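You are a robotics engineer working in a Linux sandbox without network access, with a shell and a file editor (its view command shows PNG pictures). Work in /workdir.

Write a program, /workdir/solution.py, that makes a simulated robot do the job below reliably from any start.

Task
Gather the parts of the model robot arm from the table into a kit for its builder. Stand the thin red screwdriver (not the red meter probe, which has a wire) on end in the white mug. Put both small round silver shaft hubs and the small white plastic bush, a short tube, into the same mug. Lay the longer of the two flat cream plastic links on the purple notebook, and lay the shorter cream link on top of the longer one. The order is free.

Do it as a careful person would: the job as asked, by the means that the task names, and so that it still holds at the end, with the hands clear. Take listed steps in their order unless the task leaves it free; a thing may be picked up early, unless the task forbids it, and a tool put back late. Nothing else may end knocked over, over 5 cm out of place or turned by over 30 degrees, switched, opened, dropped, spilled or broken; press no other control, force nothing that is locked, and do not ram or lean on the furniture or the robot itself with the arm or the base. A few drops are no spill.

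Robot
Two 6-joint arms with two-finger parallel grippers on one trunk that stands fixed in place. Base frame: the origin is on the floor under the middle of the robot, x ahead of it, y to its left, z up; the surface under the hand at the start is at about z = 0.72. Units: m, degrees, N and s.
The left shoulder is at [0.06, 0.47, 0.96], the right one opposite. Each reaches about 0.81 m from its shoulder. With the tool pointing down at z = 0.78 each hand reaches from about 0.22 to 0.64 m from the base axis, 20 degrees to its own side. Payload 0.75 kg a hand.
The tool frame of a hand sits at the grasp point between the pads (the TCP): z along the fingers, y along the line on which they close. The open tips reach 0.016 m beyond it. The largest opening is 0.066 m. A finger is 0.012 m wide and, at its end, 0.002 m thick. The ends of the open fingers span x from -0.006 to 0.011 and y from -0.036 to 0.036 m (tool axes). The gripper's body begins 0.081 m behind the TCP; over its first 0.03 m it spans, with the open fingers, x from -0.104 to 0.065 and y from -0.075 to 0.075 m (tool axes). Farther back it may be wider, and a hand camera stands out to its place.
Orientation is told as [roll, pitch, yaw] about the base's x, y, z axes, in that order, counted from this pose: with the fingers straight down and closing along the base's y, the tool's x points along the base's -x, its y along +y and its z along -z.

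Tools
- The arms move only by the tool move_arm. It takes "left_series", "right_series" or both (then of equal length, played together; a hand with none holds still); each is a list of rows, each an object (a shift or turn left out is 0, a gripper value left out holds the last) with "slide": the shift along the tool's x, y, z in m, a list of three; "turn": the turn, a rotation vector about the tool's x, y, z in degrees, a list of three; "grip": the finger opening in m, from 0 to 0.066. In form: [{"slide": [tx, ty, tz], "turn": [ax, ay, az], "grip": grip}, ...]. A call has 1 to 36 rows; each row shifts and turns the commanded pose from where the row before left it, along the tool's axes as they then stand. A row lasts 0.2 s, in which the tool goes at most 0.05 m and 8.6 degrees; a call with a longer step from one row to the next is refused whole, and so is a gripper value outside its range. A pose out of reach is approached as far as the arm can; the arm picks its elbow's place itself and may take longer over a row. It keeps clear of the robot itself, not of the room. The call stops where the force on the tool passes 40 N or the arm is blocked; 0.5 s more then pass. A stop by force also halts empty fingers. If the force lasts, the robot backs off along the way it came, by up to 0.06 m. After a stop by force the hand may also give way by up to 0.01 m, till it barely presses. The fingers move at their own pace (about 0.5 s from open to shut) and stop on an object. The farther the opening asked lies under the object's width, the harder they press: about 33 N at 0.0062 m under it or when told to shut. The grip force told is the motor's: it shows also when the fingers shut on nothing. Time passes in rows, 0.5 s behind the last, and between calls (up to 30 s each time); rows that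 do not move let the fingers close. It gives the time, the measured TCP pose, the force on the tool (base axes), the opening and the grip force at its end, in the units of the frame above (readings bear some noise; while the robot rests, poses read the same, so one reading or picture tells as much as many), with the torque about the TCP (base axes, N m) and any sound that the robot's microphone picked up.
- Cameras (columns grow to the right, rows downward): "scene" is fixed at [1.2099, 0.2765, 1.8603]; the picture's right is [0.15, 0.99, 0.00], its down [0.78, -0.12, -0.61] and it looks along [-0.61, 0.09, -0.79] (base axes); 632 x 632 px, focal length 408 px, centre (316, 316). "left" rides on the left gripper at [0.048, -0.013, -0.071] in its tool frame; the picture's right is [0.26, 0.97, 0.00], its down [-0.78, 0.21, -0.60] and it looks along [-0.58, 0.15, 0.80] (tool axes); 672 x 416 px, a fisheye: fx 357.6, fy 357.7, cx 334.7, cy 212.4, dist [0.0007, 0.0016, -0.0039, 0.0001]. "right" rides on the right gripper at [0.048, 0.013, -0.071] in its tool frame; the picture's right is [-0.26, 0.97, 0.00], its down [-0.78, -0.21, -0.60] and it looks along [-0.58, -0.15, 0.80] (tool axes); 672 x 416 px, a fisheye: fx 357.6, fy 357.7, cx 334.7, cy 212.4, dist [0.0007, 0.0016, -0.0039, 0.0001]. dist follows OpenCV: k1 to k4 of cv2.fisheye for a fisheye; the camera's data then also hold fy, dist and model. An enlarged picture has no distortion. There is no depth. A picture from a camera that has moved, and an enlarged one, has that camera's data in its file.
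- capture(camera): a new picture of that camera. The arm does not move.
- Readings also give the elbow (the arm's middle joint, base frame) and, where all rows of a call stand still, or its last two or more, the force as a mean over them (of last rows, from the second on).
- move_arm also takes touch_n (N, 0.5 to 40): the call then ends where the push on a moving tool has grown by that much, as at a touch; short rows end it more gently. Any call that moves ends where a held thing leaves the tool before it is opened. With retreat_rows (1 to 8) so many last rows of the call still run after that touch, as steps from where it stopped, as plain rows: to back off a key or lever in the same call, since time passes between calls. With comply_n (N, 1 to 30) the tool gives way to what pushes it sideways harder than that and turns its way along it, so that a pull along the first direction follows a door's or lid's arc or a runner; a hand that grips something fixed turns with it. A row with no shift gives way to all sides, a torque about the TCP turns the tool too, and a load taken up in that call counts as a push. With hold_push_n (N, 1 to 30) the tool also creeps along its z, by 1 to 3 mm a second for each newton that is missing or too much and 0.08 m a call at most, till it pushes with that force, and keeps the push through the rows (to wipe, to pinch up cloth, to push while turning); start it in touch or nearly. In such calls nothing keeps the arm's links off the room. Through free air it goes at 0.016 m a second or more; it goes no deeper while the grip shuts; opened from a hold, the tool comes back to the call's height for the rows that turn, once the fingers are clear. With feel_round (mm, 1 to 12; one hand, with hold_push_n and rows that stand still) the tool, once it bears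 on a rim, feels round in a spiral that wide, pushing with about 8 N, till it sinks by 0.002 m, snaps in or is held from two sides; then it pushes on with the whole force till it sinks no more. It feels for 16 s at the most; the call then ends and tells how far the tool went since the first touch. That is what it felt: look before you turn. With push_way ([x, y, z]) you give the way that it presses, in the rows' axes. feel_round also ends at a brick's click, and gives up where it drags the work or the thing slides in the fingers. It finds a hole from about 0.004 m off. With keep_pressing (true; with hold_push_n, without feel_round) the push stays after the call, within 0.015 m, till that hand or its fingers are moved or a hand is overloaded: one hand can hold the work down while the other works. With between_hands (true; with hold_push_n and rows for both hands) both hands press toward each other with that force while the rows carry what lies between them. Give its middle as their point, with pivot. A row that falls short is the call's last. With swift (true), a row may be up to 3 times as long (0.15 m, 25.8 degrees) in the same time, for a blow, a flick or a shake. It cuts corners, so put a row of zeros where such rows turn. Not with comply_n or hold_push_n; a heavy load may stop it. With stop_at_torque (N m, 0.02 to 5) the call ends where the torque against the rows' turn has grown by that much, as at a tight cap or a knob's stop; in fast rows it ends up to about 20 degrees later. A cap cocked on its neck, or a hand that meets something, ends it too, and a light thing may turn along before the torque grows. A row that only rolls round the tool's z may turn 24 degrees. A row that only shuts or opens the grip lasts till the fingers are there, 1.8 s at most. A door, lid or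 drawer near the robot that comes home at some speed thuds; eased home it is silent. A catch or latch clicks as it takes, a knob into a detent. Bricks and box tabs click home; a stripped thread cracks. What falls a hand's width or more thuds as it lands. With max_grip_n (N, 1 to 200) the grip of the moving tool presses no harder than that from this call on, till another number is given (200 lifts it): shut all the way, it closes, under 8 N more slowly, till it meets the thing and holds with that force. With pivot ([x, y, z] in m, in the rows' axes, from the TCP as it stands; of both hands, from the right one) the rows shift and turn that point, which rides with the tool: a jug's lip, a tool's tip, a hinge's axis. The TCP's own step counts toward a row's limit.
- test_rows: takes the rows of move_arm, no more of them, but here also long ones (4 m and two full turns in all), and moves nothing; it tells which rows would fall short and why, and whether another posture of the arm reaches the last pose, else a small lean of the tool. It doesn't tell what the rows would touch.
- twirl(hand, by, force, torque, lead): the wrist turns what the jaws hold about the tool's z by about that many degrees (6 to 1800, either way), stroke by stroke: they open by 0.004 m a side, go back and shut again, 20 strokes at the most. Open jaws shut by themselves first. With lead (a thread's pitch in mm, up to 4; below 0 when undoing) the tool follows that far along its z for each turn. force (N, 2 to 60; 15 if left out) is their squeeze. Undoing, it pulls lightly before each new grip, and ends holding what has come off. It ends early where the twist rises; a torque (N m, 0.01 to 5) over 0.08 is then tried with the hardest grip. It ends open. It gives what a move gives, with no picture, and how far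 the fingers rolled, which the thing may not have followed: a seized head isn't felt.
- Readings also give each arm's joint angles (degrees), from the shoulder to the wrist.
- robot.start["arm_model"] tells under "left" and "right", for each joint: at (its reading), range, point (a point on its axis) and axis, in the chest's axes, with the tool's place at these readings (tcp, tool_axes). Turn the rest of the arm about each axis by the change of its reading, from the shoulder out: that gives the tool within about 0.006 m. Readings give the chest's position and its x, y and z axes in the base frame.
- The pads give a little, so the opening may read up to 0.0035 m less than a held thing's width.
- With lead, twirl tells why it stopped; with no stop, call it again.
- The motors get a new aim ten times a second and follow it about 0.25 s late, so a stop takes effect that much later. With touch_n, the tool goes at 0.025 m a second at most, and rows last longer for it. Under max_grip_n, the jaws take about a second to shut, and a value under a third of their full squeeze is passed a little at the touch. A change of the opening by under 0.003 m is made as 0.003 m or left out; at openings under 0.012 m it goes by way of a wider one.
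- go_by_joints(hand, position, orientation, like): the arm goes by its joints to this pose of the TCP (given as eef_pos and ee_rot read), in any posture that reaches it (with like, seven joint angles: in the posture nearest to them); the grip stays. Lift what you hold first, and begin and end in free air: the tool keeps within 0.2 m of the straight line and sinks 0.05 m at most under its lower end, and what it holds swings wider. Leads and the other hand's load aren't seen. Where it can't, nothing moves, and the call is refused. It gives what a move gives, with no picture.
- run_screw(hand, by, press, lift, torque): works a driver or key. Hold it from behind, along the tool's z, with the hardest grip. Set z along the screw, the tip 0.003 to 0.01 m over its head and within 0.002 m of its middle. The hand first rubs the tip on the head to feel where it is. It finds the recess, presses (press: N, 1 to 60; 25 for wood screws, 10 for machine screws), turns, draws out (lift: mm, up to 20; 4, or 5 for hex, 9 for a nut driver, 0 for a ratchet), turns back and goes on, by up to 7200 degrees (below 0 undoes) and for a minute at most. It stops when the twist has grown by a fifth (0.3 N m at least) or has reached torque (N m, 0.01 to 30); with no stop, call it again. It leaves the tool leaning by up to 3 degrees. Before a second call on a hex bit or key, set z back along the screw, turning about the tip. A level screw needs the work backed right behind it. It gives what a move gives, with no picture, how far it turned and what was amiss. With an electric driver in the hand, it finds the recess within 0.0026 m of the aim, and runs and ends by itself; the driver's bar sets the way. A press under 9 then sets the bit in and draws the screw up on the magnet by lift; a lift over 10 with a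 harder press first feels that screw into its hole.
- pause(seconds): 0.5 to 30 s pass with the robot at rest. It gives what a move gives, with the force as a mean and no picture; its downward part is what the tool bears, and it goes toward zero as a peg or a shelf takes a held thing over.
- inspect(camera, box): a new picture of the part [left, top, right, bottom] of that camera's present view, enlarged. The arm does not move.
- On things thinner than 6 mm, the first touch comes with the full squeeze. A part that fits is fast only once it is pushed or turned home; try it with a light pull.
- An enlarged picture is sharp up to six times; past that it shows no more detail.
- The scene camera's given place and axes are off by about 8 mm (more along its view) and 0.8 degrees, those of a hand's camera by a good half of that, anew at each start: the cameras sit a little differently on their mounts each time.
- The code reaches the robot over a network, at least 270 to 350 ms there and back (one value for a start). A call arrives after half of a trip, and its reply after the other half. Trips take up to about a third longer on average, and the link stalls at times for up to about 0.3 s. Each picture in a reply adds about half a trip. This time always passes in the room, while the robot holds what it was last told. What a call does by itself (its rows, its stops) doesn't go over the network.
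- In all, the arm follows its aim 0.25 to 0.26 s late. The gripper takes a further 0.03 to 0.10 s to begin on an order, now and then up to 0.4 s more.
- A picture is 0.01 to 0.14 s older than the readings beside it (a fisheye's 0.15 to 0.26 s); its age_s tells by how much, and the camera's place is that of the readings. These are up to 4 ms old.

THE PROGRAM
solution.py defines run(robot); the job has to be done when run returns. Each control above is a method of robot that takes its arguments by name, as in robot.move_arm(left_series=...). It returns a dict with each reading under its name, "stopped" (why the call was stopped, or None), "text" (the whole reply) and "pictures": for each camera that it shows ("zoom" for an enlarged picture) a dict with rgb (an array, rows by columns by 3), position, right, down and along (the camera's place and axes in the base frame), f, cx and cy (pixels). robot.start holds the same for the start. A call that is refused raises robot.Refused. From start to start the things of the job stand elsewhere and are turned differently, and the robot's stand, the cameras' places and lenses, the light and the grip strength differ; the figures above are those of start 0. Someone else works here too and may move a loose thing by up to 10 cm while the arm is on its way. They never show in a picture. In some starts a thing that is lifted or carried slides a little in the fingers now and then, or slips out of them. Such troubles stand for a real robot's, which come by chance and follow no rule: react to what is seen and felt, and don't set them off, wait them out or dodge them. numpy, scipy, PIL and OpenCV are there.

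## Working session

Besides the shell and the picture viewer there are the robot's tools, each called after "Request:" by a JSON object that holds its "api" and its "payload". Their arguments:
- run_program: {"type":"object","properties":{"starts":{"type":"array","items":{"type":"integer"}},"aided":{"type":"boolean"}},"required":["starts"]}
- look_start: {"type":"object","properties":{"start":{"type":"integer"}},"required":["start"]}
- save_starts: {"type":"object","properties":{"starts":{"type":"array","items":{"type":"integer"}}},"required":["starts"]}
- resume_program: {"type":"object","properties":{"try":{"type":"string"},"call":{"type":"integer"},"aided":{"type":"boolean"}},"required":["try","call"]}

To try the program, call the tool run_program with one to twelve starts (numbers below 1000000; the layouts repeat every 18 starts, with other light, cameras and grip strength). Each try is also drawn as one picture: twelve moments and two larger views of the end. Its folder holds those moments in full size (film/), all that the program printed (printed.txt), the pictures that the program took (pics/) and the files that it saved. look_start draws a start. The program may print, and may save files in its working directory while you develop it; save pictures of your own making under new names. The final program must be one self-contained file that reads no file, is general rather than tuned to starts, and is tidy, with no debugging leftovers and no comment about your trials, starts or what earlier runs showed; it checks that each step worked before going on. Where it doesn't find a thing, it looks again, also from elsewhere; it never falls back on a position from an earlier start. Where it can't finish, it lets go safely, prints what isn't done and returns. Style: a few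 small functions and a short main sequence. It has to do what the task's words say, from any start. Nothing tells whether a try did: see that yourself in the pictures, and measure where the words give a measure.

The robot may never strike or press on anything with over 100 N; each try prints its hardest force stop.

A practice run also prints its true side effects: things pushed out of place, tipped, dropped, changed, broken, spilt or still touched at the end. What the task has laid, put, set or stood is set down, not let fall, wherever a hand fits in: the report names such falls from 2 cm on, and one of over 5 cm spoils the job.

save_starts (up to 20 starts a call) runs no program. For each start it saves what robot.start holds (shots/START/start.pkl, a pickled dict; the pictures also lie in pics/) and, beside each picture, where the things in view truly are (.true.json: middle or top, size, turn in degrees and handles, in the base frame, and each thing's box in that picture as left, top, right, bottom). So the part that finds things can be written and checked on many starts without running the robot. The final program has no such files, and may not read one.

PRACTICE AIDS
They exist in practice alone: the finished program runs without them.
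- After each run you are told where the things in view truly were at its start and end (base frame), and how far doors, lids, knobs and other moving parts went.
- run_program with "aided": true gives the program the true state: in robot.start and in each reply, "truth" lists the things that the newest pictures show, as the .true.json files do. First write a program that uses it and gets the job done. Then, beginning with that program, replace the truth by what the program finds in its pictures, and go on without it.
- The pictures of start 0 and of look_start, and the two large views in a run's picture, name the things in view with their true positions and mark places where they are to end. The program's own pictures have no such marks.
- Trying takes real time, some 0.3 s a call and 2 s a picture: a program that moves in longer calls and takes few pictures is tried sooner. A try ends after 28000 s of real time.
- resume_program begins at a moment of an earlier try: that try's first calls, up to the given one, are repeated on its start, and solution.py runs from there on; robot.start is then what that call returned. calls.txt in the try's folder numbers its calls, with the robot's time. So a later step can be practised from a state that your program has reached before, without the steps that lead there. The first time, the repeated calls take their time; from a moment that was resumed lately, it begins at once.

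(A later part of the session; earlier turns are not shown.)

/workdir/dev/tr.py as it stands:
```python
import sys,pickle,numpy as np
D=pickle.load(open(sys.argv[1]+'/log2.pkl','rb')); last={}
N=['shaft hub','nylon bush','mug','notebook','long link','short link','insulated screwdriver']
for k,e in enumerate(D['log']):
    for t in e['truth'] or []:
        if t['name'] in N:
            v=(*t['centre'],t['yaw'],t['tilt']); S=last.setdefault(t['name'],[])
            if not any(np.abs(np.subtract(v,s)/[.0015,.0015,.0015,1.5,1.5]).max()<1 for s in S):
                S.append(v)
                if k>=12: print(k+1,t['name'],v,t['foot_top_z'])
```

```bash
cd /workdir && cat dev/p5_job.py; cat dev/debug.py; cat dev/tail_slip.py; cat dev/build.sh
```

```text
# ---- Looking round and doing the job ----

SURVEY = [(0.32, 0.40), (0.48, 0.40), (0.48, 0.24), (0.32, 0.24), (0.32, 0.08), (0.48, 0.08)]
FARTHER = [(0.40, -0.04), (0.40, 0.16), (0.40, 0.32), (0.36, 0.54), (0.52, 0.54), (0.60, 0.36), (0.58, 0.18)]
LEANS = [(0.08, 0), (0.02, 0.3), (0.02, -0.3)]
GRID = np.dstack([*np.meshgrid(np.arange(0.2, 0.6, 0.005), np.arange(-0.3, 0.3, 0.005), indexing='ij'), np.full((80, 120), TABLE)])
GOALS = {'hub': ('mug', into_mug), 'bush': ('mug', into_mug), 'screwdriver': ('mug', upright_in),
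         'long link': ('notebook', on_notebook), 'short link': ('long link', on_link)}
TRIES = 12


class NotFound(Exception):
    """A thing is seen nowhere."""


class Bench:
    """The two hands and what they know of the table."""

    def __init__(self, robot):
        self.hands = [Hand(robot, 'right', -1), Hand(robot, 'left', 1)]
        self.things, self.tall, self.doubted, self.mirages, self.handled = [], [], [], [], Counter()
        self.holds = {kind: list(holds(kind)) for kind in GRIPS}
        self.bare = np.zeros(GRID.shape[:2], bool)
        self.busy = self.hands[1]

    def other(self, hand):
        return self.hands[hand is self.hands[0]]

    def known(self, name):
        return max((t for t in self.things if t.name == name), key=lambda t: t.score, default=None)

    def forget(self, thing, score=np.inf):
        """Drops the sightings of its kind at this thing's place and, where there is only one such thing, the poorer ones elsewhere."""
        self.things = [t for t in self.things if t.name != thing.name or apart(t.at, thing.at) > 0.025 and (t.name == 'hub' or t.score > score)]

    def floor_under(self, thing):
        """The top of the table or of the notebook; near the notebook's edge, the thing's apparent height decides."""
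        notebook, top = self.known('notebook'), TABLE + SIZES['notebook'][2]
        margin = 0 if thing.fallen else np.clip(2.5 * (thing.at[2] - (TABLE + top) / 2), -0.02, 0.02)
        return top if notebook and thing.kind in GRIPS and notebook.covers(thing.at, margin) else TABLE

    def remember(self, hand, view, thing):
        """Sets a sighting down on what it lies on, keeps it and returns it."""
        floor, far = self.floor_under(thing), np.linalg.norm(thing.at - view.origin)
        if thing.name in LINKS and (far < 0.2 or thing.at[2] - floor > 0.003 + 0.015 * far):
            floor = max(thing.at[2], TABLE - 0.005)
        elif not thing.fallen:
            if floor == TABLE:
                hand.note(view, thing, f'{thing.name} {self.handled[thing.name]}')
            if far < 0.2:
                floor = np.clip(thing.at[2], floor - 0.005, floor + 0.004)
        level, axes = SHAPES[thing.kind].level, turn(thing.yaw, thing.pitch if thing.name in LINKS and abs(thing.pitch) > 4 else 0)
        ray = thing.at + level * thing.axes[:, 2] - view.origin
        thing = thing._replace(at=view.origin + ray * (floor + level - view.origin[2]) / ray[2] - level * axes[:, 2], axes=axes)
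        self.forget(thing, thing.score + 0.05 if far > 0.33 else np.inf)
        self.things.append(thing)
        self.bare |= thing.distance(GRID) < 0.015
        return thing

    def park(self, hand):
        self.travel(hand, Pose(np.array([0.3, 0.42 * hand.side, 1.03]), 0, 0))

    def travel(self, hand, goal):
        """Goes to the goal over the things on the way, and no higher than needed; the other hand makes room first."""
        if self.busy is not hand:
            self.park(self.busy)
            self.busy = hand
        points = np.vstack([BODY, *finger_parts(hand.read('finger_gap')), *(p for p, _ in (hand.held.parts() if hand.held else []))])
        clear = lambda step: clearance(step, points, self.things + self.tall) > 0.03 and step.at[2] + (points @ step.axes[2]).min() > TABLE + 0.05
        for pace in (0.035, 0.02, 0.01):
            for height in np.arange(TABLE + 0.08, 1.03, 0.02):
                way = [hand.drawn_in(pose.raised(height)) for pose in (hand.aim, goal)]
                if all(map(clear, [way[0], *hand.route(*way)])):
                    break
            if hand.move(*way, goal, pace=pace):
                return True
        return False

    def take_picture(self, hand, point, distance, lean=LEANS[0], yaw=None):
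        pose = hand.viewpoint(point, distance, lean, hand.aim.yaw if yaw is None else yaw)
        if pose is None:
            return None
        if hand.held is None and hand.read('finger_gap') < 0.06:
            hand.grip(0.066)
        self.travel(hand, pose)
        if hand.held is None:
            return hand.enlarged([185, 0, 485, 300]) if distance > 0.3 else hand.picture(point, 150)
        return hand.picture(point, 190)

    def study(self, hand, picture, kinds, height=TABLE):
        """Keeps and returns the things of these kinds that a picture shows within reach and outside the mug."""
        view = hand.view(picture)
        ray = view.ray(np.array(view.clear.shape) / 2)
        middle = view.origin + ray * (height - view.origin[2]) / min(ray[2], -0.3)
        tones, seen = view.sample(view.project(GRID), 2)
        self.bare |= seen & has_colour(tones, 'wood')
        found = []
        for thing in sorted(recognise(view, kinds, middle, 0.55 * np.linalg.norm(middle - view.origin)), key=lambda t: (t.kind in GRIPS, t.score)):
            mug, far = self.known('mug'), min(apart(h.shoulder, thing.at) for h in self.hands) > 0.69
            mirage = sum(t.name == thing.name and apart(t.at, thing.at) < 0.015 for t in self.mirages) > 1
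            if thing.kind not in GRIPS or not (far or mirage or mug and mug.covers(thing.at)):
                found.append(self.remember(hand, view, thing))
        return [thing for thing in found if any(thing is t for t in self.things)]

    def survey(self):
        for hand in self.hands:
            pictures = [self.take_picture(hand, np.array([x, hand.side * y, TABLE]), 0.38) for x, y in SURVEY]
            pictures = [picture for picture in pictures if picture]
            hand.find_fingertips(pictures)
            before = list(self.things), self.bare.copy()
            for _ in range(2):
                self.things, self.bare, hand.sightings = list(before[0]), before[1].copy(), []
                for picture in pictures:
                    self.study(hand, picture, [*GOALS, 'mug', 'notebook'])
                hand.learn()
            DBG(hand.name, 'eye', np.round(hand.eye_error * 1e3, 1), 'offsets', np.round(np.degrees(hand.offsets), 1))
        DBG('known', *(f'{t.kind} {np.round(t.at[:2], 3)} {t.score:.2f};' for t in self.things))

    def look_for(self, hand, name, point, distance, lean=LEANS[0], yaw=None, expected=None):
        """The thing of this name nearest to the point, as the hand sees it now."""
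        picture = self.take_picture(hand, point, distance, lean, yaw)
        if picture is None:
            return None
        seen = expected and confirm(hand.view(picture), expected)
        if seen and seen is not expected and seen.score > 0.85 and not seen.fallen:
            found = [self.remember(hand, hand.view(picture), seen)]
        else:
            kinds = [*(LINKS if name in LINKS else SMALL if name in SMALL else [name])]
            kinds += [kind for kind in SHAPES if self.handled[name] and kind.startswith(name + ',')]
            found = [t for t in self.study(hand, picture, kinds, min(point[2], TABLE + 0.03) if name != 'mug' else TABLE) if t.name == name]
        if found:
            hand.learn()
        return min(found, key=lambda t: apart(t.at, point), default=None)

    def search(self, name, hands, near):
        """Looks round the place where a thing was last, from several sides, and then all over the table."""
        spots = [(hand, np.array([x, hand.side * y, TABLE])) for hand in hands for x, y in SURVEY + FARTHER]
        spots.sort(key=lambda spot: (spot[0] is not hands[0], apart(spot[1], near)))
        looks = [(lean, (hands[0], np.r_[near[:2], TABLE])) for lean in LEANS] + list(itertools.product(LEANS, spots))
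        for lean, (hand, point) in looks:
            DBG('search', name, hand.name, np.round(point[:2], 2))
            if thing := self.look_for(hand, name, point, 0.36, lean):
                return thing
        raise NotFound(name)

    def find(self, name):
        return self.known(name) or self.search(name, self.hands, np.array([0.4, -0.2]))

    def look_again(self, hand, thing, yaw=None):
        """The thing as this hand sees it now, or as it is found after a search."""
        self.forget(thing)
        distance = {'notebook': 0.36, 'mug': 0.28}.get(thing.kind, 0.25)
        seen = self.look_for(hand, thing.name, thing.at + SHAPES[thing.kind].level * UP, distance, yaw=yaw, expected=thing)
        return seen or self.search(thing.name, [hand] if hand.held else [hand, self.other(hand)], thing.at)

    def free_spots(self, thing):
        """Places between the arms where the thing can lie on the bare table, clear of all else."""
        others = [t for t in self.things if t is not thing]
        free = cv2.distanceTransform(cv2.morphologyEx(self.bare.astype(np.uint8), cv2.MORPH_CLOSE, np.ones((3, 3))), cv2.DIST_L2, 3) * 0.005
        free = np.min([free] + [t.distance(GRID) for t in others], axis=0)
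        spine = np.outer(np.linspace(-1, 1, 7), [max(SIZES[thing.kind][0] - SIZES[thing.kind][1], 0), 0, 0])
        edge, spots = GRID[np.argmax(self.bare.mean(1) > 0.3), 0, 0], []
        for x, y, yaw in itertools.product(np.arange(0.28, 0.47, 0.02), np.arange(-0.12, 0.13, 0.03), range(0, 360, 30)):
            spot = Thing(thing.kind, np.array([x, y, TABLE]), turn(yaw))
            cells = np.round((spot.place(spine) - GRID[0, 0])[:, :2] / 0.005).astype(int)
            room = free[tuple(cells.T)].min() - SIZES[thing.kind][1]
            if room > 0.004:
                inward = spot.place(spine)[:, 0].min() - SIZES[thing.kind][1] - edge
                spots.append(spot._replace(score=(max(0.03 - room, 0) / 0.012) ** 2 + (max(0.05 - inward, 0) / 0.018) ** 2))
        return sorted(spots, key=lambda s: s.score + 5 * abs(s.at[1]))[:150]

    def plan(self, hands, thing, target):
        """The hand, its hold, and the spot to lay the thing on first if no hand can take it all the way."""
        ways, placings = self.holds[thing.kind], GOALS[thing.name][1](target)
        others = [t for t in self.things if t is not thing]
        beside_goal = [t for t in others if t.name not in (target.name, 'notebook')]
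        plans = [(*plan_direct(hand, thing, ways, placings, others, beside_goal), None, hand) for hand in hands]
        if min(plan[0] for plan in plans) > 6:
            for giver in hands:
                cost, held, spot = plan_relay(giver, self.other(giver), thing, ways, self.free_spots(thing), placings, others, beside_goal)
                plans.append((cost + 2, held, spot, giver))
        cost, held, spot, hand = min(plans, key=lambda plan: plan[0])
        DBG('plan', thing.kind, np.round(thing.at, 3), round(thing.yaw), [round(float(p[0]), 1) for p in plans], hand.name, spot and (np.round(spot.at[:2], 2), round(spot.yaw)))
        return (hand, held, spot) if cost < np.inf else None

    def glance(self, hand, thing):
        """The thing as it is seen from close by, or None if it seems to have gone; at one place that is believed once only."""
        picture = hand.picture(thing.place(SHAPES[thing.kind].level * UP), 110 if thing.name in SMALL else 200)
        if hand.held and hand.held.name not in SMALL:
            hand.held = find_held(hand.view(picture, hide_held=False), hand.held)
        if hand.held and hand.held.kind == thing.kind:
            return thing
        view = hand.view(picture)
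        seen = confirm(view, thing)
        if seen is None and not any(t.kind == thing.kind and apart(t.at, thing.at) < 0.012 for t in self.doubted):
            DBG('DOUBT', thing.kind)
            self.doubted.append(thing)
            return None
        return thing if seen is None or seen is thing else self.remember(hand, view, seen)

    def hover(self, hand, pose, thing):
        return self.glance(hand, thing) if self.travel(hand, pose.backed(0.025)) and hand.sink(pose) else None

    def pick(self, hand, thing, held):
        grip = GRIPS[thing.kind]
        hand.grip(grip.opening)
        thing = self.hover(hand, pose_for(held, thing.at, thing.axes).backed(0.04), thing)
        if thing is None:
            return False
        pose = pose_for(held, thing.at, thing.axes)
        above = hand.lower(pose)
        at, axes = hand.measured()
        DBG('pick', thing.kind, 'yaw %.0f pitch %.0f' % (pose.yaw, pose.pitch), 'miss', np.round((at - pose.at) @ turn(pose.yaw) * 1e3, 1), hand.read('wrist_force'))
        self.handled[thing.name] += 1
        if above < 0.004 and abs(hand.grip(0) - grip.width) < 0.007:
            hand.held = held._replace(at=in_hand(thing, at, axes).at * [1, 0, 1])
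            self.forget(thing)
        else:
            DBG('MISSED', above, hand.read('finger_gap'))
            if thing.fallen and hand.read('finger_gap') < 0.003:
                self.mirages.append(thing)
            self.holds[thing.kind] = [(cost + (way is held), way) for cost, way in self.holds[thing.kind]]
            hand.grip(grip.opening)
        hand.move(hand.aim.backed(0.04), pace=0.02)
        return hand.held is not None

    def set_down(self, hand, target, placings_on):
        """Brings the held thing over its goal, checks that the target is still there, and lowers it; True if it is down."""
        refused = []

        def choose(place):
            blocked = lambda way: 9 * sum(abs(wrap(way.pose.yaw - yaw)) < 40 for yaw in refused)
            placings = lambda held: [way._replace(cost=way.cost + blocked(way)) for way in placings_on(place)(held)]
            return best_placing(hand, hand.held, placings, [t for t in self.things if t.name not in (target.name, 'notebook')])

        for _ in range(5):
            way = choose(target)
            if way.cost == np.inf:
                return False
            seen = self.hover(hand, way.over, target)
            if seen and (way := choose(seen)).cost < np.inf and apart(way.over.at, hand.aim.at) < 0.025 and abs(wrap(way.over.yaw - hand.aim.yaw)) < 12:
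                pose, height = way.pose, way.over.at[2] - way.pose.at[2]
                if apart(hand.aim.at, pose.backed(height).at) > 0.008:
                    hand.move(pose.backed(height), pace=0.02)
                above = hand.lower(pose)
                DBG('place', hand.held.kind, 'yaw %.0f pitch %.0f' % (pose.yaw, pose.pitch), 'miss', np.round((hand.measured()[0] - pose.at) * 1e3, 1), hand.read('finger_gap'))
                if above < 0.01 + 0.005 * len(refused) and (target.kind != 'mug' or self.glance(hand, seen)):
                    return True
                refused.append(pose.yaw)
                hand.move(pose.backed(height), pace=0.02)
                seen = None
            target = seen or (target if target.kind == hand.held.kind else self.look_again(hand, target))
        return False

    def let_go(self, hand):
        """Opens the fingers a little, draws them out, and returns the thing where it was left."""
        held, (at, axes) = hand.held, hand.measured()
        hand.held = None
        hand.grip(min(hand.read('finger_gap') + (0.005 if held.name in SMALL else 0.017), 0.066))
        hand.move(hand.aim.backed(0.06), pace=0.02)
        return Thing(held.kind, at + axes @ held.at, turn(Thing(held.kind, at, axes @ held.axes).yaw), 1.0)

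    def lay_at(self, hand, spot):
        if not self.set_down(hand, spot, lambda s: lying(lambda yaw: s.at, [(0, s.yaw)])):
            pose = pose_for(hand.held, spot.at, spot.axes)
            self.travel(hand, pose.backed(0.04))
            hand.lower(pose)
        self.things.append(self.let_go(hand))

    def carry(self, hand, thing, target, spot):
        """Takes the held thing to its goal; else lays it on the spot, or back. True if it was let go at its goal."""
        try:
            if spot is None and self.set_down(hand, target, GOALS[thing.name][1]):
                left = self.let_go(hand)
                if thing.name in LINKS:
                    self.things.append(left)
                return True
        except NotFound:
            pass
        self.lay_at(hand, spot or thing)
        return False

    def bring(self, name):
        """One try at taking a thing to its goal, or to a spot for the other hand; True if it was let go at its goal."""
        expected, target = self.find(name), self.find(GOALS[name][0])
        plan = self.plan(self.hands, expected, target)
        if plan is None:
            self.look_again(min(self.hands, key=lambda hand: apart(hand.shoulder, expected.at)), expected)
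            return False
        hand, held, spot = plan
        if spot is None:
            was, target = target, self.look_again(hand, target)
            if self.busy is not hand or apart(was.at, target.at) > 0.025:
                return False
        thing = self.look_again(hand, expected, pose_for(held, expected.at, expected.axes).yaw)
        plan = self.busy is hand and apart(thing.at, expected.at) < 0.025 and self.plan([hand], thing, target)
        try:
            return bool(plan) and self.pick(hand, thing, plan[1]) and self.carry(hand, thing, target, plan[2])
        except Slipped:
            place, hand.held = hand.measured()[0], None
            DBG('SLIPPED', name, np.round(place, 3))
            if target.kind == 'mug' and apart(place, self.find('mug').at) < 0.02:
                return True
            self.things.append(Thing(name, np.r_[place[:2], TABLE], np.eye(3), 1.0))
            return False

    def long_link_lies(self):
        link, notebook = self.find('long link'), self.find('notebook')
        ends = link.place(np.outer([-0.05, 0.05], [1, 0, 0]))
        return all(notebook.covers(end) for end in ends) and link.at[2] > TABLE + 0.007 and abs(link.pitch) < 9

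    def short_link_lies(self):
        """Whether the short link has stayed where it was let go, and has at most tipped onto the long one's tail."""
        laid, base = self.known('short link'), self.known('long link')
        link = self.look_again(self.busy, laid)
        DBG('balance', np.round((link.at - laid.at) * 1e3, 1), link.kind, round(link.pitch, 1), round(link.score, 2))
        sag = 12 if abs(wrap(link.yaw - base.yaw)) < 12 else 7
        return apart(link.at, laid.at) < 0.025 and link.at[2] > TABLE + 0.021 and -7 < link.pitch < sag

    def screwdriver_stands(self):
        """Whether the red handle is seen in the mouth of the mug."""
        hand = self.busy
        self.tall = [self.known('mug')._replace(at=self.known('mug').at + 0.06 * UP)]
        picture = self.take_picture(hand, self.known('mug').at + 0.095 * UP, 0.29)
        if not picture:
            return False
        mug = (self.study(hand, picture, ['mug']) or [self.known('mug')])[0]
        grid, tones, seen = hand.view(picture).plan(mug.at + 0.095 * UP, 0.045, 0.001)
        red = (seen & has_colour(tones, 'red') & (apart(grid, mug.at) < 0.042)).sum()
        DBG('red', red)
        return red > 40


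def put_in_mug(bench, name):
    return any(bench.bring(name) and (name in SMALL or bench.screwdriver_stands()) for _ in range(TRIES))


def stack_links(bench):
    for _ in range(2 * TRIES):
        if not bench.long_link_lies():
            if bench.bring('long link'):
                bench.look_again(bench.busy, bench.known('notebook'))
                bench.look_again(bench.busy, bench.known('long link'))
        elif bench.bring('short link') and bench.short_link_lies():
            return True
    return False


def run(robot):
    bench = Bench(robot)
    bench.survey()
    undone = []
    for step in ('hub', 'hub', 'bush', 'links', 'screwdriver'):
        try:
            if not (stack_links(bench) if step == 'links' else put_in_mug(bench, step)):
                undone.append(step)
        except NotFound as missing:
            undone.append(f'{step} (no {missing} seen)')
    bench.park(bench.busy)
    print('Not done: ' + ', '.join(undone) if undone else 'The kit is complete.')

import pickle
LOG=[]; LINES=[]
def DBG(*a): LINES.append('[%d] '%len(LOG)+' '.join(map(str,a)))
def RECORD(hand,reply):
    p=dict(reply['pictures']['zoom']); p['rgb']=cv2.imencode('.jpg',p['rgb'],[1,96])[1]
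    LOG.append(dict(hand=hand.name,pic=p,truth=reply.get('truth'),read={k:v for k,v in hand.reading.items() if k not in('pictures','text','truth')},offsets=hand.offsets.copy(),eye=hand.eye_error.copy(),held=hand.held and tuple(hand.held),aim=tuple(hand.aim)))
_run=run
def run(robot):
    try: _run(robot)
    except Exception:
        import traceback; DBG(traceback.format_exc()); print(traceback.format_exc()[-600:])
    open('dbg.txt','w').write('\n'.join(LINES)+'\n')
    st=dict(robot.start); end=robot.capture(camera='scene').get('truth'); pickle.dump(dict(log=LOG,start=st,end=end),open('log2.pkl','wb'))

_play = Hand.play
ST = dict(rng=None, held=None, due=None, n=0)
def play(self, rows):
    if ST['rng'] is None: ST['rng'] = np.random.default_rng(int(abs(self.robot.start['left_eef_pos'][0] * 1e4 + self.robot.start['right_eef_pos'][2] * 1e5)))
    if self.held is None:
        if ST['held'] is self: ST['held'] = None
    elif 'slide' in rows[0]:
        if ST['held'] is None:
            ST['held'] = self
            ST['due'] = int(ST['rng'].integers(3, 26)) if ST['rng'].random() < PSLIP.get(self.held.name, 0.5) and ST['n'] < 5 else None
        if ST['due'] is not None:
            if ST['due'] < len(rows):
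                k = ST['due']; ST['due'] = None; ST['n'] += 1
                _play(self, rows[:k] + [dict(rows[k], grip=min(self.read('finger_gap') + 0.02, 0.066))] + rows[k + 1:k + 2])
                DBG('FORCED', self.held.kind)
                return False
            ST['due'] -= len(rows)
    return _play(self, rows)
Hand.play = play
PSLIP = {'hub': 0.4, 'bush': 0.4, 'screwdriver': 0.4}
cd /workdir; cat dev/p[0-5]_*.py dev/debug.py > solution.py; python -m py_compile solution.py && python -c "import solution"; wc -l solution.py
```

```bash
cd /workdir && grep -v search runs/014_start61/dbg.txt | head -60; python dev/tr.py runs/014_start61 | head -40
```

```text
[6] right eye [  6.9  -1.9 -11.9] offsets [-0.9  0.2 -0.2  2.4 -2.2 -3.4]
[12] left eye [-4.8  3.3  9.2] offsets [-1.2  0.1  0.1  3.4 -0.3 -1.6]
[12] known mug [ 0.427 -0.211] 0.75; screwdriver [0.374 0.441] 0.90; long link [0.396 0.257] 0.96; bush [ 0.403 -0.099] 0.94; notebook [ 0.554 -0.029] 0.65; hub [ 0.411 -0.051] 0.88; hub [0.397 0.042] 0.89; short link [0.506 0.116] 0.99;
[12] plan hub [0.397 0.042 0.72 ] 1 [0.2, inf] right None
[13] confirm mug e0.89 s1.00 [1. 0.] [-5.1 -4.9  3.3]
[14] confirm hub e0.96 s1.00 [1. 0.] [12.6 -4.5 -2.2]
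[14] plan hub [0.41  0.037 0.72 ] 0 [0.3] right None
[15] confirm hub e1.00 s1.00 [1. 0.] [-0.1  1.6 -4.7]
[15]   stage 0.035 [-0.7 -1.5 -2.2 -3.5  3.3  4.7] [-12.3, -21.0, 4.8]
[15]   stage 0.015 [ 0.1 -0.6 -0.2 -5.  -0.8 -2.3] [-13.2, -20.1, 5.9]
[15] pick hub yaw -150 pitch 20 miss [-0.1 -0.9  0.8] [-13.7, -22.4, 7.1]
[16] confirm mug e0.86 s0.64 [1. 0.] [-0.3  5.2  0.3]
[16]   stage 0.035 [ 0.5 -1.2 -1.   1.1  2.1 -4.3] [1.8, 1.4, 5.8]
[16]   stage 0.015 [ 1.   1.1  0.6 -3.3 -1.7  2.9] [2.5, 2.9, 5.9]
[16] FORCED hub
[16] STOP right None [ 1.1  0.4  8.2  3.1 -4.3  0.1] [36.7, 31.7, 0.0, 95.3, -2.7, 54.9, -140.7]
[16] SLIPPED hub [ 0.424 -0.207  0.798]
[16] plan hub [ 0.411 -0.051  0.72 ] 1 [0.2, inf] right None
[17] confirm mug e0.16 s1.00 [1.   0.33] [-0.4 -1.4  5.2]
[179] plan long link [0.396 0.257 0.72 ] 124 [inf, 3.8] left None
[180] confirm notebook e0.98 s1.00 [1. 0.] [ 0.6 -1.7 -0.9]
[181] confirm long link e1.00 s1.00 [1. 0.] [ 1.7 -1.1 -1.6]
[181] plan long link [0.397 0.256 0.72 ] 124 [4.0] left None
[182] confirm long link e0.01 s1.00 [0.15 0.  ] [ 1.1  0.1 -0.5]
[182] DOUBT long link
[182] plan long link [0.397 0.256 0.72 ] 124 [inf, 4.0] left None
[183] confirm notebook e0.97 s0.82 [1. 0.] [ 1.4 -0.5 -0.5]
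[184] confirm long link e0.00 s1.00 [0. 0.] [ 0. -0.  0.]
[185] plan long link [0.485 0.232 0.72 ] 122 [inf, 5.7] left None
[186] confirm notebook e0.97 s0.93 [1. 0.] [ 0.3 -0.3 -0.7]
[187] confirm long link e1.00 s0.97 [0.99 0.  ] [ 0.4  0.1 -1.5]
[187] plan long link [0.485 0.232 0.72 ] 122 [5.4] left None
[188] confirm long link e0.98 s1.00 [1. 0.] [ 0.8  0.2 -1.4]
[188]   stage 0.015 [ 0.7 -0.1 -0.   5.6  2.4 -1.9] [-8.4, 2.8, 8.8]
[188] pick long link yaw 122 pitch 40 miss [-1.4  0.4  0.3] [-11.0, 4.1, 7.4]
[189] held long link e0.98 [-0.4  0.   0.8] [-0.3  0.7 -0.1]
[189] confirm notebook e1.00 s0.11 [0.97 0.  ] [ 3.4  0.  -1.4]
[189]   stage 0.015 [-0.6 -0.6 -1.  -5.3 -7.3  0. ] [-17.9, 15.5, 7.0]
[189] place long link yaw 123 pitch 39 miss [-0.  -1.7  2.2] 0.0354
[190] confirm notebook e0.97 s0.93 [0.83 0.  ] [ 0.9 -0.6 -1. ]
[191] confirm long link e0.97 s1.00 [1. 0.] [ 0.2  0.4 -1.9]
[191] plan short link [0.506 0.116 0.72 ] 4 [inf, inf, inf, 4.9] left (array([0.36, 0.03]), -90)
[192] confirm short link e1.00 s1.00 [0.99 0.  ] [ 1.1 -0.8 -0.6]
[192] plan short link [0.507 0.115 0.72 ] 4 [inf, 4.9] left (array([0.36, 0.03]), -90)
[193] confirm short link e0.94 s0.90 [0.99 0.15] [-0.2  0.1  0.1]
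[193]   stage 0.015 [-1.6  2.1 -2.2  7.2  8.5 -3.9] [-9.7, 7.8, 5.6]
[193] pick short link yaw -176 pitch 10 miss [ 0.1 -0.9 -0.3] [-10.3, 8.6, 5.7]
[194] held short link e0.98 [ 0.6 -0.4  0.1] [-0.4 -0.  -0.5]
[194]   stage 0.015 [-0.4  0.   0.2 -1.  -0.6  5.2] [-0.7, 3.0, 5.1]
[194] place short link yaw 90 pitch 10 miss [-1.8  0.9  0.6] 0.0385
[194] plan short link [0.358 0.031 0.721] -90 [2.9, inf] right None
[195] confirm long link e0.26 s0.97 [1.  0.5] [ 0.8 -0.1 -5.2]
[195] STOP right None [ -3.1  -2.2 -45.5 -55.6  60.8   4.7] [48.2, 35.7, 0.0, 62.4, -19.8, 63.9, -139.6]
[264] plan short link [0.361 0.032 0.72 ] -88 [2.9, inf] right None
[265] confirm long link e0.16 s1.00 [1.   0.55] [11.8 -1.2 -6. ]
[334] plan short link [0.361 0.032 0.72 ] -88 [2.9, inf] right None
[335] confirm long link e0.18 s1.00 [0.25 0.02] [ 9.9 -1.   7.8]
16 shaft hub (0.418, -0.207, 0.847, -164.0, 19) [0.838, 0.857]
17 mug (0.38, -0.208, 0.938, 156.0, 25) [0.868, 1.008]
17 shaft hub (0.392, -0.207, 0.905, 165.0, 25) [0.894, 0.915]
18 mug (0.373, -0.209, 0.929, 156.0, 25) [0.86, 0.999]
18 shaft hub (0.386, -0.208, 0.896, 165.0, 25) [0.885, 0.906]
19 mug (0.402, -0.261, 0.937, 110.0, 6) [0.884, 0.99]
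19 shaft hub (0.41, -0.257, 0.902, 118.0, 6) [0.895, 0.909]
20 mug (0.375, -0.163, 0.935, 110.0, 30) [0.864, 1.007]
20 shaft hub (0.387, -0.173, 0.903, 120.0, 30) [0.892, 0.914]
21 mug (0.361, -0.148, 0.926, 95.0, 22) [0.859, 0.993]
21 shaft hub (0.37, -0.156, 0.893, 105.0, 22) [0.882, 0.903]
22 mug (0.441, -0.227, 0.925, 95.0, 22) [0.858, 0.992]
22 shaft hub (0.449, -0.235, 0.891, 104.0, 22) [0.881, 0.901]
23 mug (0.285, -0.228, 0.936, 95.0, 21) [0.869, 1.002]
23 shaft hub (0.294, -0.236, 0.902, 104.0, 21) [0.892, 0.912]
24 mug (0.361, -0.307, 0.935, 95.0, 21) [0.869, 1.001]
24 shaft hub (0.369, -0.315, 0.901, 104.0, 21) [0.891, 0.911]
25 mug (0.425, -0.095, 0.937, 170.0, 24) [0.868, 1.005]
25 shaft hub (0.437, -0.089, 0.903, 179.0, 24) [0.893, 0.913]
26 mug (0.524, -0.194, 0.928, 170.0, 23) [0.86, 0.996]
26 shaft hub (0.535, -0.188, 0.894, 179.0, 23) [0.884, 0.904]
27 mug (0.264, -0.086, 0.932, 156.0, 24) [0.863, 1.0]
27 shaft hub (0.277, -0.083, 0.898, 165.0, 24) [0.888, 0.909]
28 mug (0.426, -0.403, 0.933, 155.0, 23) [0.866, 1.001]
28 shaft hub (0.438, -0.4, 0.899, 165.0, 23) [0.889, 0.909]
29 mug (0.268, -0.402, 0.942, 155.0, 23) [0.875, 1.009]
29 shaft hub (0.281, -0.398, 0.909, 164.0, 23) [0.899, 0.919]
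30 mug (0.543, -0.362, 0.937, 155.0, 23) [0.87, 1.004]
30 shaft hub (0.555, -0.358, 0.903, 164.0, 23) [0.893, 0.913]
31 mug (0.33, 0.015, 0.932, -175.0, 27) [0.862, 1.002]
31 shaft hub (0.341, 0.024, 0.899, -166.0, 27) [0.888, 0.91]
32 mug (0.305, -0.544, 0.941, 155.0, 22) [0.874, 1.007]
32 shaft hub (0.316, -0.54, 0.907, 164.0, 22) [0.897, 0.917]
33 mug (0.463, -0.544, 0.939, 155.0, 22) [0.872, 1.005]
33 shaft hub (0.475, -0.54, 0.905, 164.0, 22) [0.895, 0.915]
34 mug (0.31, -0.422, 0.977, 4.0, 2) [0.927, 1.027]
34 shaft hub (0.316, -0.431, 0.942, 13.0, 2) [0.936, 0.949]
35 mug (0.308, -0.421, 0.976, 4.0, 2) [0.927, 1.026]
35 shaft hub (0.314, -0.43, 0.942, 13.0, 2) [0.936, 0.948]
40 shaft hub (0.312, -0.43, 0.942, 13.0, 1) [0.936, 0.948]Traceback (most recent call last):
  File "/workdir/dev/tr.py", line 10, in <module>
    if k>=12: print(k+1,t['name'],v,t['foot_top_z'])
              ~~~~~^^^^^^^^^^^^^^^^^^^^^^^^^^^^^^^^^
BrokenPipeError: [Errno 32] Broken pipe
```

```bash
cd /workdir && grep -v search runs/014_start65/dbg.txt | head -60; python dev/tr.py runs/014_start65 | head -30
```

```text
[6] right eye [ 2.4 -2.9 -0.2] offsets [ 0.1  0.1  0.3 -0.3  1.2 -1.3]
[12] left eye [ 3.4  2.5 -2.4] offsets [-0.8 -0.1  0.   2.2 -0.  -1.7]
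[12] known mug [ 0.352 -0.416] 0.84; hub [ 0.328 -0.213] 1.00; notebook [ 0.495 -0.112] 0.99; bush [ 0.434 -0.232] 0.99; screwdriver [0.462 0.293] 0.87; hub [ 0.325 -0.107] 0.98; long link [0.334 0.079] 1.00; short link [0.375 0.167] 1.00;
[12] plan hub [ 0.328 -0.213  0.72 ] 1 [0.0, inf] right None
[13] confirm mug e0.99 s1.00 [1. 0.] [-4.2  0.5  2.3]
[14] confirm hub e1.00 s1.00 [1. 0.] [ 0.1 -1.2 -2.6]
[14] plan hub [ 0.328 -0.214  0.72 ] 1 [0.0] right None
[15] confirm hub e1.00 s1.00 [1. 0.] [-1.1 -0.6 -3.1]
[15]   stage 0.035 [ 0.3  0.3 -0.   1.7 -7.2  8.1] [3.3, 1.1, 6.2]
[15]   stage 0.015 [-1.  -0.8 -1.2  0.5  5.2 -9.1] [-1.0, -1.4, 5.7]
[15] pick hub yaw -0 pitch 10 miss [-1.9 -2.9 -0.1] [-6.4, -7.0, 7.4]
[16] confirm mug e0.86 s0.64 [1. 0.] [-1.8 -0.7  0.5]
[16]   stage 0.035 [ 0.3 -0.  -0.1  3.9  0.4  0.3] [2.1, 0.1, 6.8]
[16]   stage 0.015 [ 0.4  0.1  0.  -3.1 -1.2  0.4] [2.5, 0.2, 7.5]
[16] place hub yaw 0 pitch 0 miss [0.3 0.2 0.1] 0.0183
[17] confirm mug e0.88 s0.54 [1.   0.06] [-1.1 -0.2 -0.3]
[17] plan hub [ 0.325 -0.107  0.72 ] -2 [0.0, inf] right None
[18] confirm mug e1.00 s1.00 [1.   0.02] [-2.1  0.6  2.8]
[19] confirm hub e0.96 s1.00 [1. 0.] [-3.   2.1 -1.7]
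[19] plan hub [ 0.322 -0.105  0.72 ] -1 [0.0] right None
[20] confirm hub e1.00 s1.00 [1. 0.] [-0.  -0.1 -1.5]
[20]   stage 0.015 [ 1.2  0.1 -0.3 -0.4  2.1 -0.6] [2.8, 2.6, 5.3]
[20] pick hub yaw -0 pitch 10 miss [-0.1 -1.7 -0.4] [-0.8, -2.0, 5.3]
[21] confirm mug e0.86 s0.67 [1. 0.] [-2.6 -0.3  0.8]
[21]   stage 0.035 [ 0.4 -0.3 -0.2  1.3 -4.   3.6] [2.1, -0.7, 7.2]
[21] FORCED hub
[21] STOP right None [ 0.5  0.7  0.4 -0.4 -0.5  3.7] [10.6, 10.0, 0.0, 131.2, 0.2, 37.1, 11.7]
[21] SLIPPED hub [ 0.352 -0.415  0.81 ]
[21] plan bush [ 0.434 -0.232  0.72 ] 24 [0.0, inf] right None
[22] confirm mug e0.21 s1.00 [1.   0.44] [-5.8 10.  -4.8]
[103] plan long link [0.334 0.079 0.72 ] 9 [4.3, 68.6] right None
[104] confirm notebook e0.53 s0.88 [0.07 0.  ] [-2.9 -0.2  4.4]
[121] plan long link [0.334 0.079 0.72 ] 9 [4.3, 69.7] right None
[122] confirm notebook e0.39 s0.90 [0.05 0.  ] [-2.6 -1.7 -0.8]
[125] confirm long link e1.00 s1.00 [1.   0.23] [-4.9  1.6 -0.5]
[125] plan long link [0.329 0.081 0.72 ] 9 [4.8] right None
[126] confirm long link e0.97 s0.63 [1.   0.11] [ 2.2 -0.5 -1. ]
[126]   stage 0.015 [ 0.1 -0.3 -1.4 -3.4 -4.5  2.2] [-8.8, -19.8, 6.4]
[126] pick long link yaw 9 pitch -30 miss [ 0.6 -0.   0.5] [-7.6, -20.0, 6.9]
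[127] held long link e0.96 [-0.3 -0.3  1.1] [ 0.2 -0.4  0.1]
[127] confirm notebook e0.89 s0.23 [1. 0.] [ 0.1 -1.  -2.5]
[127]   stage 0.035 [ 2.2  2.2  3.5 11.9 -7.3 -0.6] [1.1, 3.4, 6.7]
[127]   stage 0.015 [-2.2 -2.7 -1.5 -7.7 -0.6 -1.6] [-5.1, -2.8, 6.3]
[127] place long link yaw -0 pitch -30 miss [-0.6  0.   1.9] 0.0349
[128] confirm notebook e0.99 s0.94 [0.89 0.  ] [-0.8  2.8  0.8]
[129] confirm long link e1.00 s1.00 [0.99 0.05] [-1.8  1.6  0.6]
[129] plan short link [0.375 0.167 0.72 ] 157 [inf, 8.9, inf, 2.1] left (array([0.34, 0.03]), 90)
[130] confirm short link e1.00 s1.00 [0.99 0.  ] [-0.7  0.3 -0.4]
[130] plan short link [0.374 0.168 0.72 ] 157 [9.0, 2.4] left (array([0.34, 0.03]), 90)
[131] confirm short link e1.00 s1.00 [1.   0.09] [-0.1  2.7  0.3]
[131]   stage 0.015 [ 0.4 -1.3  1.  -9.3 -3.1 -1.4] [3.5, -3.4, 4.7]
[131] pick short link yaw 157 pitch 10 miss [ 4.  -3.4  0. ] [-12.1, 11.2, 15.4]
[131] FORCED short link
[131] STOP left None [  30.1  135.2    1.6    2.2   69.8 1551.1] [45.1, 26.2, 0.0, 105.9, -3.2, 41.0, -132.8]
[131] SLIPPED short link [0.37  0.167 0.806]
[131] plan short link [0.37  0.167 0.72 ] 0 [inf, 5.1] left None
[133] confirm short link e1.00 s1.00 [1. 0.] [-1.   7.3 -0.3]
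[133] plan short link [0.369 0.174 0.72 ] 162 [8.5, 2.4] left (array([0.34, 0.03]), 90)
[134] confirm short link e1.00 s1.00 [1.   0.09] [-3.   1.5  0.2]
[134]   stage 0.015 [-0.5  0.  -1.3  0.3  6.   3.9] [-0.8, 0.2, 4.9]
16 shaft hub (0.357, -0.416, 0.844, -140.0, 11) [0.836, 0.853]
17 shaft hub (0.356, -0.416, 0.785, -140.0, 10) [0.776, 0.793]
18 shaft hub (0.355, -0.416, 0.733, -140.0, 0) [0.727, 0.739]
21 shaft hub (0.354, -0.415, 0.843, 6.0, 10) [0.835, 0.851]
22 mug (0.322, -0.417, 0.96, -159.0, 22) [0.891, 1.03]
22 shaft hub (0.339, -0.398, 0.916, -112.0, 152) [0.905, 0.927]
22 shaft hub (0.334, -0.417, 0.921, -76.0, 22) [0.91, 0.931]
23 mug (0.316, -0.415, 0.95, -159.0, 21) [0.881, 1.019]
23 shaft hub (0.334, -0.395, 0.906, -111.0, 151) [0.895, 0.916]
23 shaft hub (0.329, -0.415, 0.91, -76.0, 21) [0.9, 0.921]
24 mug (0.342, -0.501, 0.937, -113.0, 4) [0.885, 0.989]
24 shaft hub (0.337, -0.463, 0.903, -65.0, 134) [0.89, 0.915]
24 shaft hub (0.348, -0.481, 0.901, -33.0, 4) [0.894, 0.908]
25 mug (0.326, -0.383, 0.954, -146.0, 28) [0.879, 1.028]
25 shaft hub (0.337, -0.365, 0.907, -96.0, 159) [0.897, 0.916]
25 shaft hub (0.338, -0.385, 0.914, -59.0, 28) [0.902, 0.925]
26 mug (0.288, -0.406, 0.951, -144.0, 19) [0.883, 1.018]
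26 shaft hub (0.3, -0.381, 0.907, -96.0, 150) [0.896, 0.918]
26 shaft hub (0.3, -0.402, 0.911, -61.0, 19) [0.901, 0.921]
27 mug (0.367, -0.329, 0.952, -144.0, 17) [0.886, 1.018]
27 shaft hub (0.38, -0.303, 0.91, -95.0, 148) [0.899, 0.921]
27 shaft hub (0.38, -0.323, 0.913, -62.0, 17) [0.904, 0.923]
28 mug (0.328, -0.543, 0.949, -144.0, 17) [0.884, 1.015]
28 shaft hub (0.34, -0.517, 0.907, -96.0, 148) [0.896, 0.918]
28 shaft hub (0.34, -0.537, 0.91, -62.0, 17) [0.9, 0.92]
29 mug (0.447, -0.406, 0.952, -144.0, 16) [0.887, 1.017]
29 shaft hub (0.461, -0.38, 0.91, -95.0, 147) [0.899, 0.921]
29 shaft hub (0.461, -0.4, 0.913, -62.0, 16) [0.903, 0.923]
30 mug (0.289, -0.246, 0.942, -144.0, 17) [0.876, 1.008]
30 shaft hub (0.302, -0.221, 0.9, -96.0, 148) [0.888, 0.911]
```

```bash
cd /workdir && grep -v search runs/014_start55/dbg.txt | sed -n '14,110p' | cut -c1-200
```

```text
[15] plan hub [ 0.315 -0.153  0.72 ] -1 [0.0, inf] right None
[16] confirm mug e0.95 s1.00 [1.   0.03] [-2.2 -3.   3.4]
[17] confirm hub e1.00 s1.00 [1. 0.] [1.9 0.6 0. ]
[17] plan hub [ 0.317 -0.152  0.72 ] -2 [0.0] right None
[18] confirm hub e1.00 s1.00 [1. 0.] [-1.5 -0.6 -0.8]
[18]   stage 0.015 [ 2.5 -1.1 -0.7  2.7  0.2  1.1] [1.2, 1.8, 5.3]
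[18] pick hub yaw -0 pitch 10 miss [ 0.  -1.5 -0.8] [0.1, -1.8, 7.1]
[19] confirm mug e0.85 s0.63 [1. 0.] [-1.9 -1.3  1. ]
[19]   stage 0.035 [ 0.9  0.9  0.2  2.6 -0.8  6. ] [3.6, 1.9, 6.5]
[19]   stage 0.015 [-0.1 -1.  -0.6 -4.5  1.2 -3.1] [3.0, 0.7, 4.6]
[19] place hub yaw 0 pitch 0 miss [-0.   0.7 -0.2] 0.0179
[20] confirm mug e0.74 s0.50 [1.   0.06] [0.3 1.  1.4]
[20] plan bush [ 0.323 -0.308  0.72 ] 49 [0.0, inf] right None
[21] confirm mug e0.92 s1.00 [1.   0.02] [-1.7 -2.5  1.7]
[22] confirm bush e1.00 s1.00 [1. 0.] [ 1.7 -0.1  0.3]
[22] plan bush [ 0.325 -0.308  0.72 ] 49 [0.0] right None
[23] confirm bush e1.00 s1.00 [1. 0.] [ 0.4  0.3 -0.6]
[23]   stage 0.015 [ 0.4 -1.3 -0.8 -2.1  7.2 -7.1] [-0.7, -0.1, 5.7]
[23] pick bush yaw 50 pitch 10 miss [ 0.9 -1.9 -0.1] [3.9, 2.2, 5.0]
[23] FORCED bush
[23] STOP right None [-131.8   79.4  -60.9 -167.1  128.1 -181.4] [33.8, 16.2, 0.0, 119.9, -4.2, 56.8, -11.9]
[23] SLIPPED bush [ 0.322 -0.308  0.821]
[23] plan bush [ 0.322 -0.308  0.72 ] 0 [0.1, inf] right None
[24] confirm mug e0.92 s1.00 [1.   0.02] [-3.1 -3.8  2.8]
[25] confirm bush e0.32 s1.00 [0. 0.] [-4.8  8.8 15. ]
[25] plan bush [ 0.3   -0.338  0.72 ] 49 [0.0, inf] right None
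[26] confirm mug e0.96 s1.00 [1.   0.02] [-2.1 -4.5  2.5]
[27] confirm bush e1.00 s1.00 [1. 0.] [-0.3  0.3  0.3]
[27] plan bush [ 0.3   -0.338  0.72 ] 49 [0.0] right None
[28] confirm bush e1.00 s1.00 [1. 0.] [ 0.3 -0.1 -0.5]
[28]   stage 0.015 [ 2.1  1.5 -1.7  3.8  0.2 -0.2] [3.2, 3.2, 5.8]
[28] pick bush yaw 49 pitch 10 miss [-0.5 -1.  -0.5] [1.7, 1.7, 6.4]
[29] confirm mug e0.89 s0.59 [1. 0.] [-0.1  0.1  0.6]
[29]   stage 0.035 [-0.7 -2.3 -0.4 -4.1  5.5 -3.7] [0.1, -1.6, 4.9]
[29]   stage 0.015 [ 1.9  2.   1.4  1.6 -4.5  2.8] [3.2, 1.0, 5.5]
[29] place bush yaw 60 pitch 0 miss [ 0.3  1.6 -0.8] 0.0195
[30] confirm mug e0.93 s0.54 [1. 0.] [-0.4 -0.  -0.2]
[30] plan long link [0.302 0.041 0.74 ] -54 [0.5, inf] right None
[31] confirm notebook e0.99 s1.00 [0.96 0.  ] [ 1.5  0.  -2.3]
[32] confirm long link e0.46 s1.00 [0.26 0.08] [-8.4 -0.3  2.1]
[32] plan long link [0.331 0.053 0.735] -55 [1.3, 44.1] right None
[33] confirm notebook e0.99 s0.92 [0.91 0.  ] [-0.9  0.5 -2.2]
[34] confirm long link e1.00 s1.00 [1.   0.12] [  0.    3.9 -14.6]
[34] plan long link [0.331 0.057 0.72 ] -53 [1.0] right None
[35] confirm long link e0.99 s1.00 [1.   0.19] [-0.4  0.8  0.8]
[35]   stage 0.015 [ 1.2  0.7  0.2  5.9 -3.1 -2.3] [-14.0, -20.2, 6.5]
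[35] pick long link yaw -53 pitch 30 miss [-0.1  1.2  0.8] [-8.5, -13.1, 6.3]
[35] STOP right stopped in row 5 (right hand): the held thing left the tool; the comma [-181.5  122.3   16.9  -77.7  -85.9 2141.9] [53.7, 50.4, 0.0, 57.6, 28.7, 68.3, 86.4]
[35] SLIPPED long link [0.332 0.048 0.835]
[35] plan long link [0.332 0.048 0.72 ] 0 [1.4, 28.3] right None
[36] confirm notebook e0.98 s1.00 [0.97 0.  ] [ 1.9  0.9 -1.7]
[37] confirm long link e0.39 s1.00 [0.39 0.03] [-12.3   0.4  -3.9]
[118] plan screwdriver [0.36  0.347 0.72 ] 137 [inf, inf, inf, 5.3] left (array([0.32, 0.06]), 90)
[119] confirm screwdriver e0.82 s1.00 [1. 0.] [12.  -3.9 15.7]
[119] plan screwdriver [0.375 0.344 0.72 ] 135 [inf, 5.3] left (array([0.32, 0.06]), 90)
[120] confirm screwdriver e0.89 s0.66 [1.   0.02] [-2.8 11.  13.4]
[120]   stage 0.015 [ 2.  -2.5  0.7 -4.  -3.   2.3] [1.5, -1.7, 6.3]
[120] pick screwdriver yaw -44 pitch 10 miss [-1.8 -0.1 -1.3] [2.1, -1.7, 5.8]
[120] MISSED -0.0013246717180991352 0.0
[120] plan screwdriver [0.372 0.356 0.724] 136 [inf, inf, inf, 5.3] left (array([0.3, 0. ]), 90)
[121] confirm screwdriver e0.97 s0.96 [1. 0.] [-15.8   5.3  24.8]
[121] plan screwdriver [0.359 0.36  0.72 ] 134 [inf, 5.3] left (array([0.3, 0. ]), 90)
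[122] confirm screwdriver e0.22 s1.00 [0. 0.] [ 8.6  0.2 -4.8]
[122] DOUBT screwdriver
[122] plan screwdriver [0.359 0.36  0.72 ] 134 [inf, inf, inf, 5.3] left (array([0.3, 0. ]), 90)
[123] confirm screwdriver e0.91 s0.96 [1. 0.] [-1.5  1.9 11.3]
[123] plan screwdriver [0.359 0.361 0.72 ] 132 [inf, 5.3] left (array([0.3, 0. ]), 90)
[124] confirm screwdriver e0.87 s0.58 [1. 0.] [17.6  7.  14.7]
[124]   stage 0.015 [-3.9 -0.9 -2.6  0.5  2.   2.8] [-11.0, 2.1, 6.4]
[124] pick screwdriver yaw 133 pitch -0 miss [ 0.1 -0.6  0.4] [-10.9, 1.8, 6.1]
[124] MISSED 0.00040777283883230986 0.0
[124] plan screwdriver [0.373 0.373 0.724] 133 [inf, inf, inf, 5.3] left (array([0.3 , 0.03]), 90)
[125] confirm screwdriver e0.90 s1.00 [1. 0.] [ -5.  -21.2   6.4]
[125] plan screwdriver [0.369 0.351 0.72 ] 132 [inf, 5.3] left (array([0.3 , 0.03]), 90)
[126] confirm screwdriver e0.90 s0.60 [1. 0.] [-6.9  8.7 12. ]
[126]   stage 0.015 [ 0.3 -1.1 -0.4 -1.2 -4.6 -5.1] [1.9, -2.1, 5.5]
[126] pick screwdriver yaw -47 pitch -0 miss [-2.3 -0.9 -0.3] [-3.1, -0.5, 6.0]
[126] MISSED -0.00026824052403107146 0.0
[126] plan screwdriver [0.363 0.36  0.724] 133 [inf, inf, inf, 5.6] left (array([0.32, 0.09]), 90)
[127] confirm screwdriver e0.91 s1.00 [0.99 0.02] [ 1.9 -3.9 15.5]
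[127] plan screwdriver [0.368 0.356 0.72 ] 132 [inf, 5.6] left (array([0.32, 0.09]), 90)
[128] confirm screwdriver e0.98 s0.81 [1. 0.] [-1.5 -0.1  6.2]
[128]   stage 0.015 [ 1.7  0.2 -0.6 -2.7 -1.1  6.8] [2.0, -1.1, 5.2]
[128] pick screwdriver yaw -48 pitch 20 miss [-0.3 -0.  -0. ] [3.1, -0.7, 6.4]
[128] MISSED -1.3464244935090797e-05 0.0
[128] plan screwdriver [0.366 0.356 0.724] 132 [inf, inf, inf, 5.7] left (array([0.32, 0.06]), 90)
[129] confirm screwdriver e0.85 s1.00 [1. 0.] [-8.1  7.2  1.9]
[129] plan screwdriver [0.359 0.363 0.72 ] 132 [inf, 5.7] left (array([0.32, 0.06]), 90)
[130] confirm screwdriver e0.96 s0.39 [1. 0.] [17.1  6.3  5.6]
[130]   stage 0.015 [-4.2  1.5 -1.6  0.8  5.9  7.2] [-9.9, 3.2, 4.7]
[130] pick screwdriver yaw 132 pitch -10 miss [-1.5 -0.6 -0.6] [-7.4, 2.0, 6.2]
[130] MISSED -0.0006068984653854193 0.0
[130] plan screwdriver [0.375 0.37  0.724] 132 [inf, inf, inf, 6.3] left (array([0.32, 0.06]), 90)
[131] confirm screwdriver e0.96 s1.00 [1. 0.] [ -7.1 -15.2  -0.6]
[131] plan screwdriver [0.368 0.355 0.72 ] 132 [inf, 6.3] left (array([0.32, 0.06]), 90)
[132] confirm screwdriver e0.91 s0.67 [1. 0.] [-5.7  4.6  7.8]
[132]   stage 0.015 [ 0.8 -1.2 -0.2 -1.6  2.   0.5] [1.4, -2.1, 5.7]
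```

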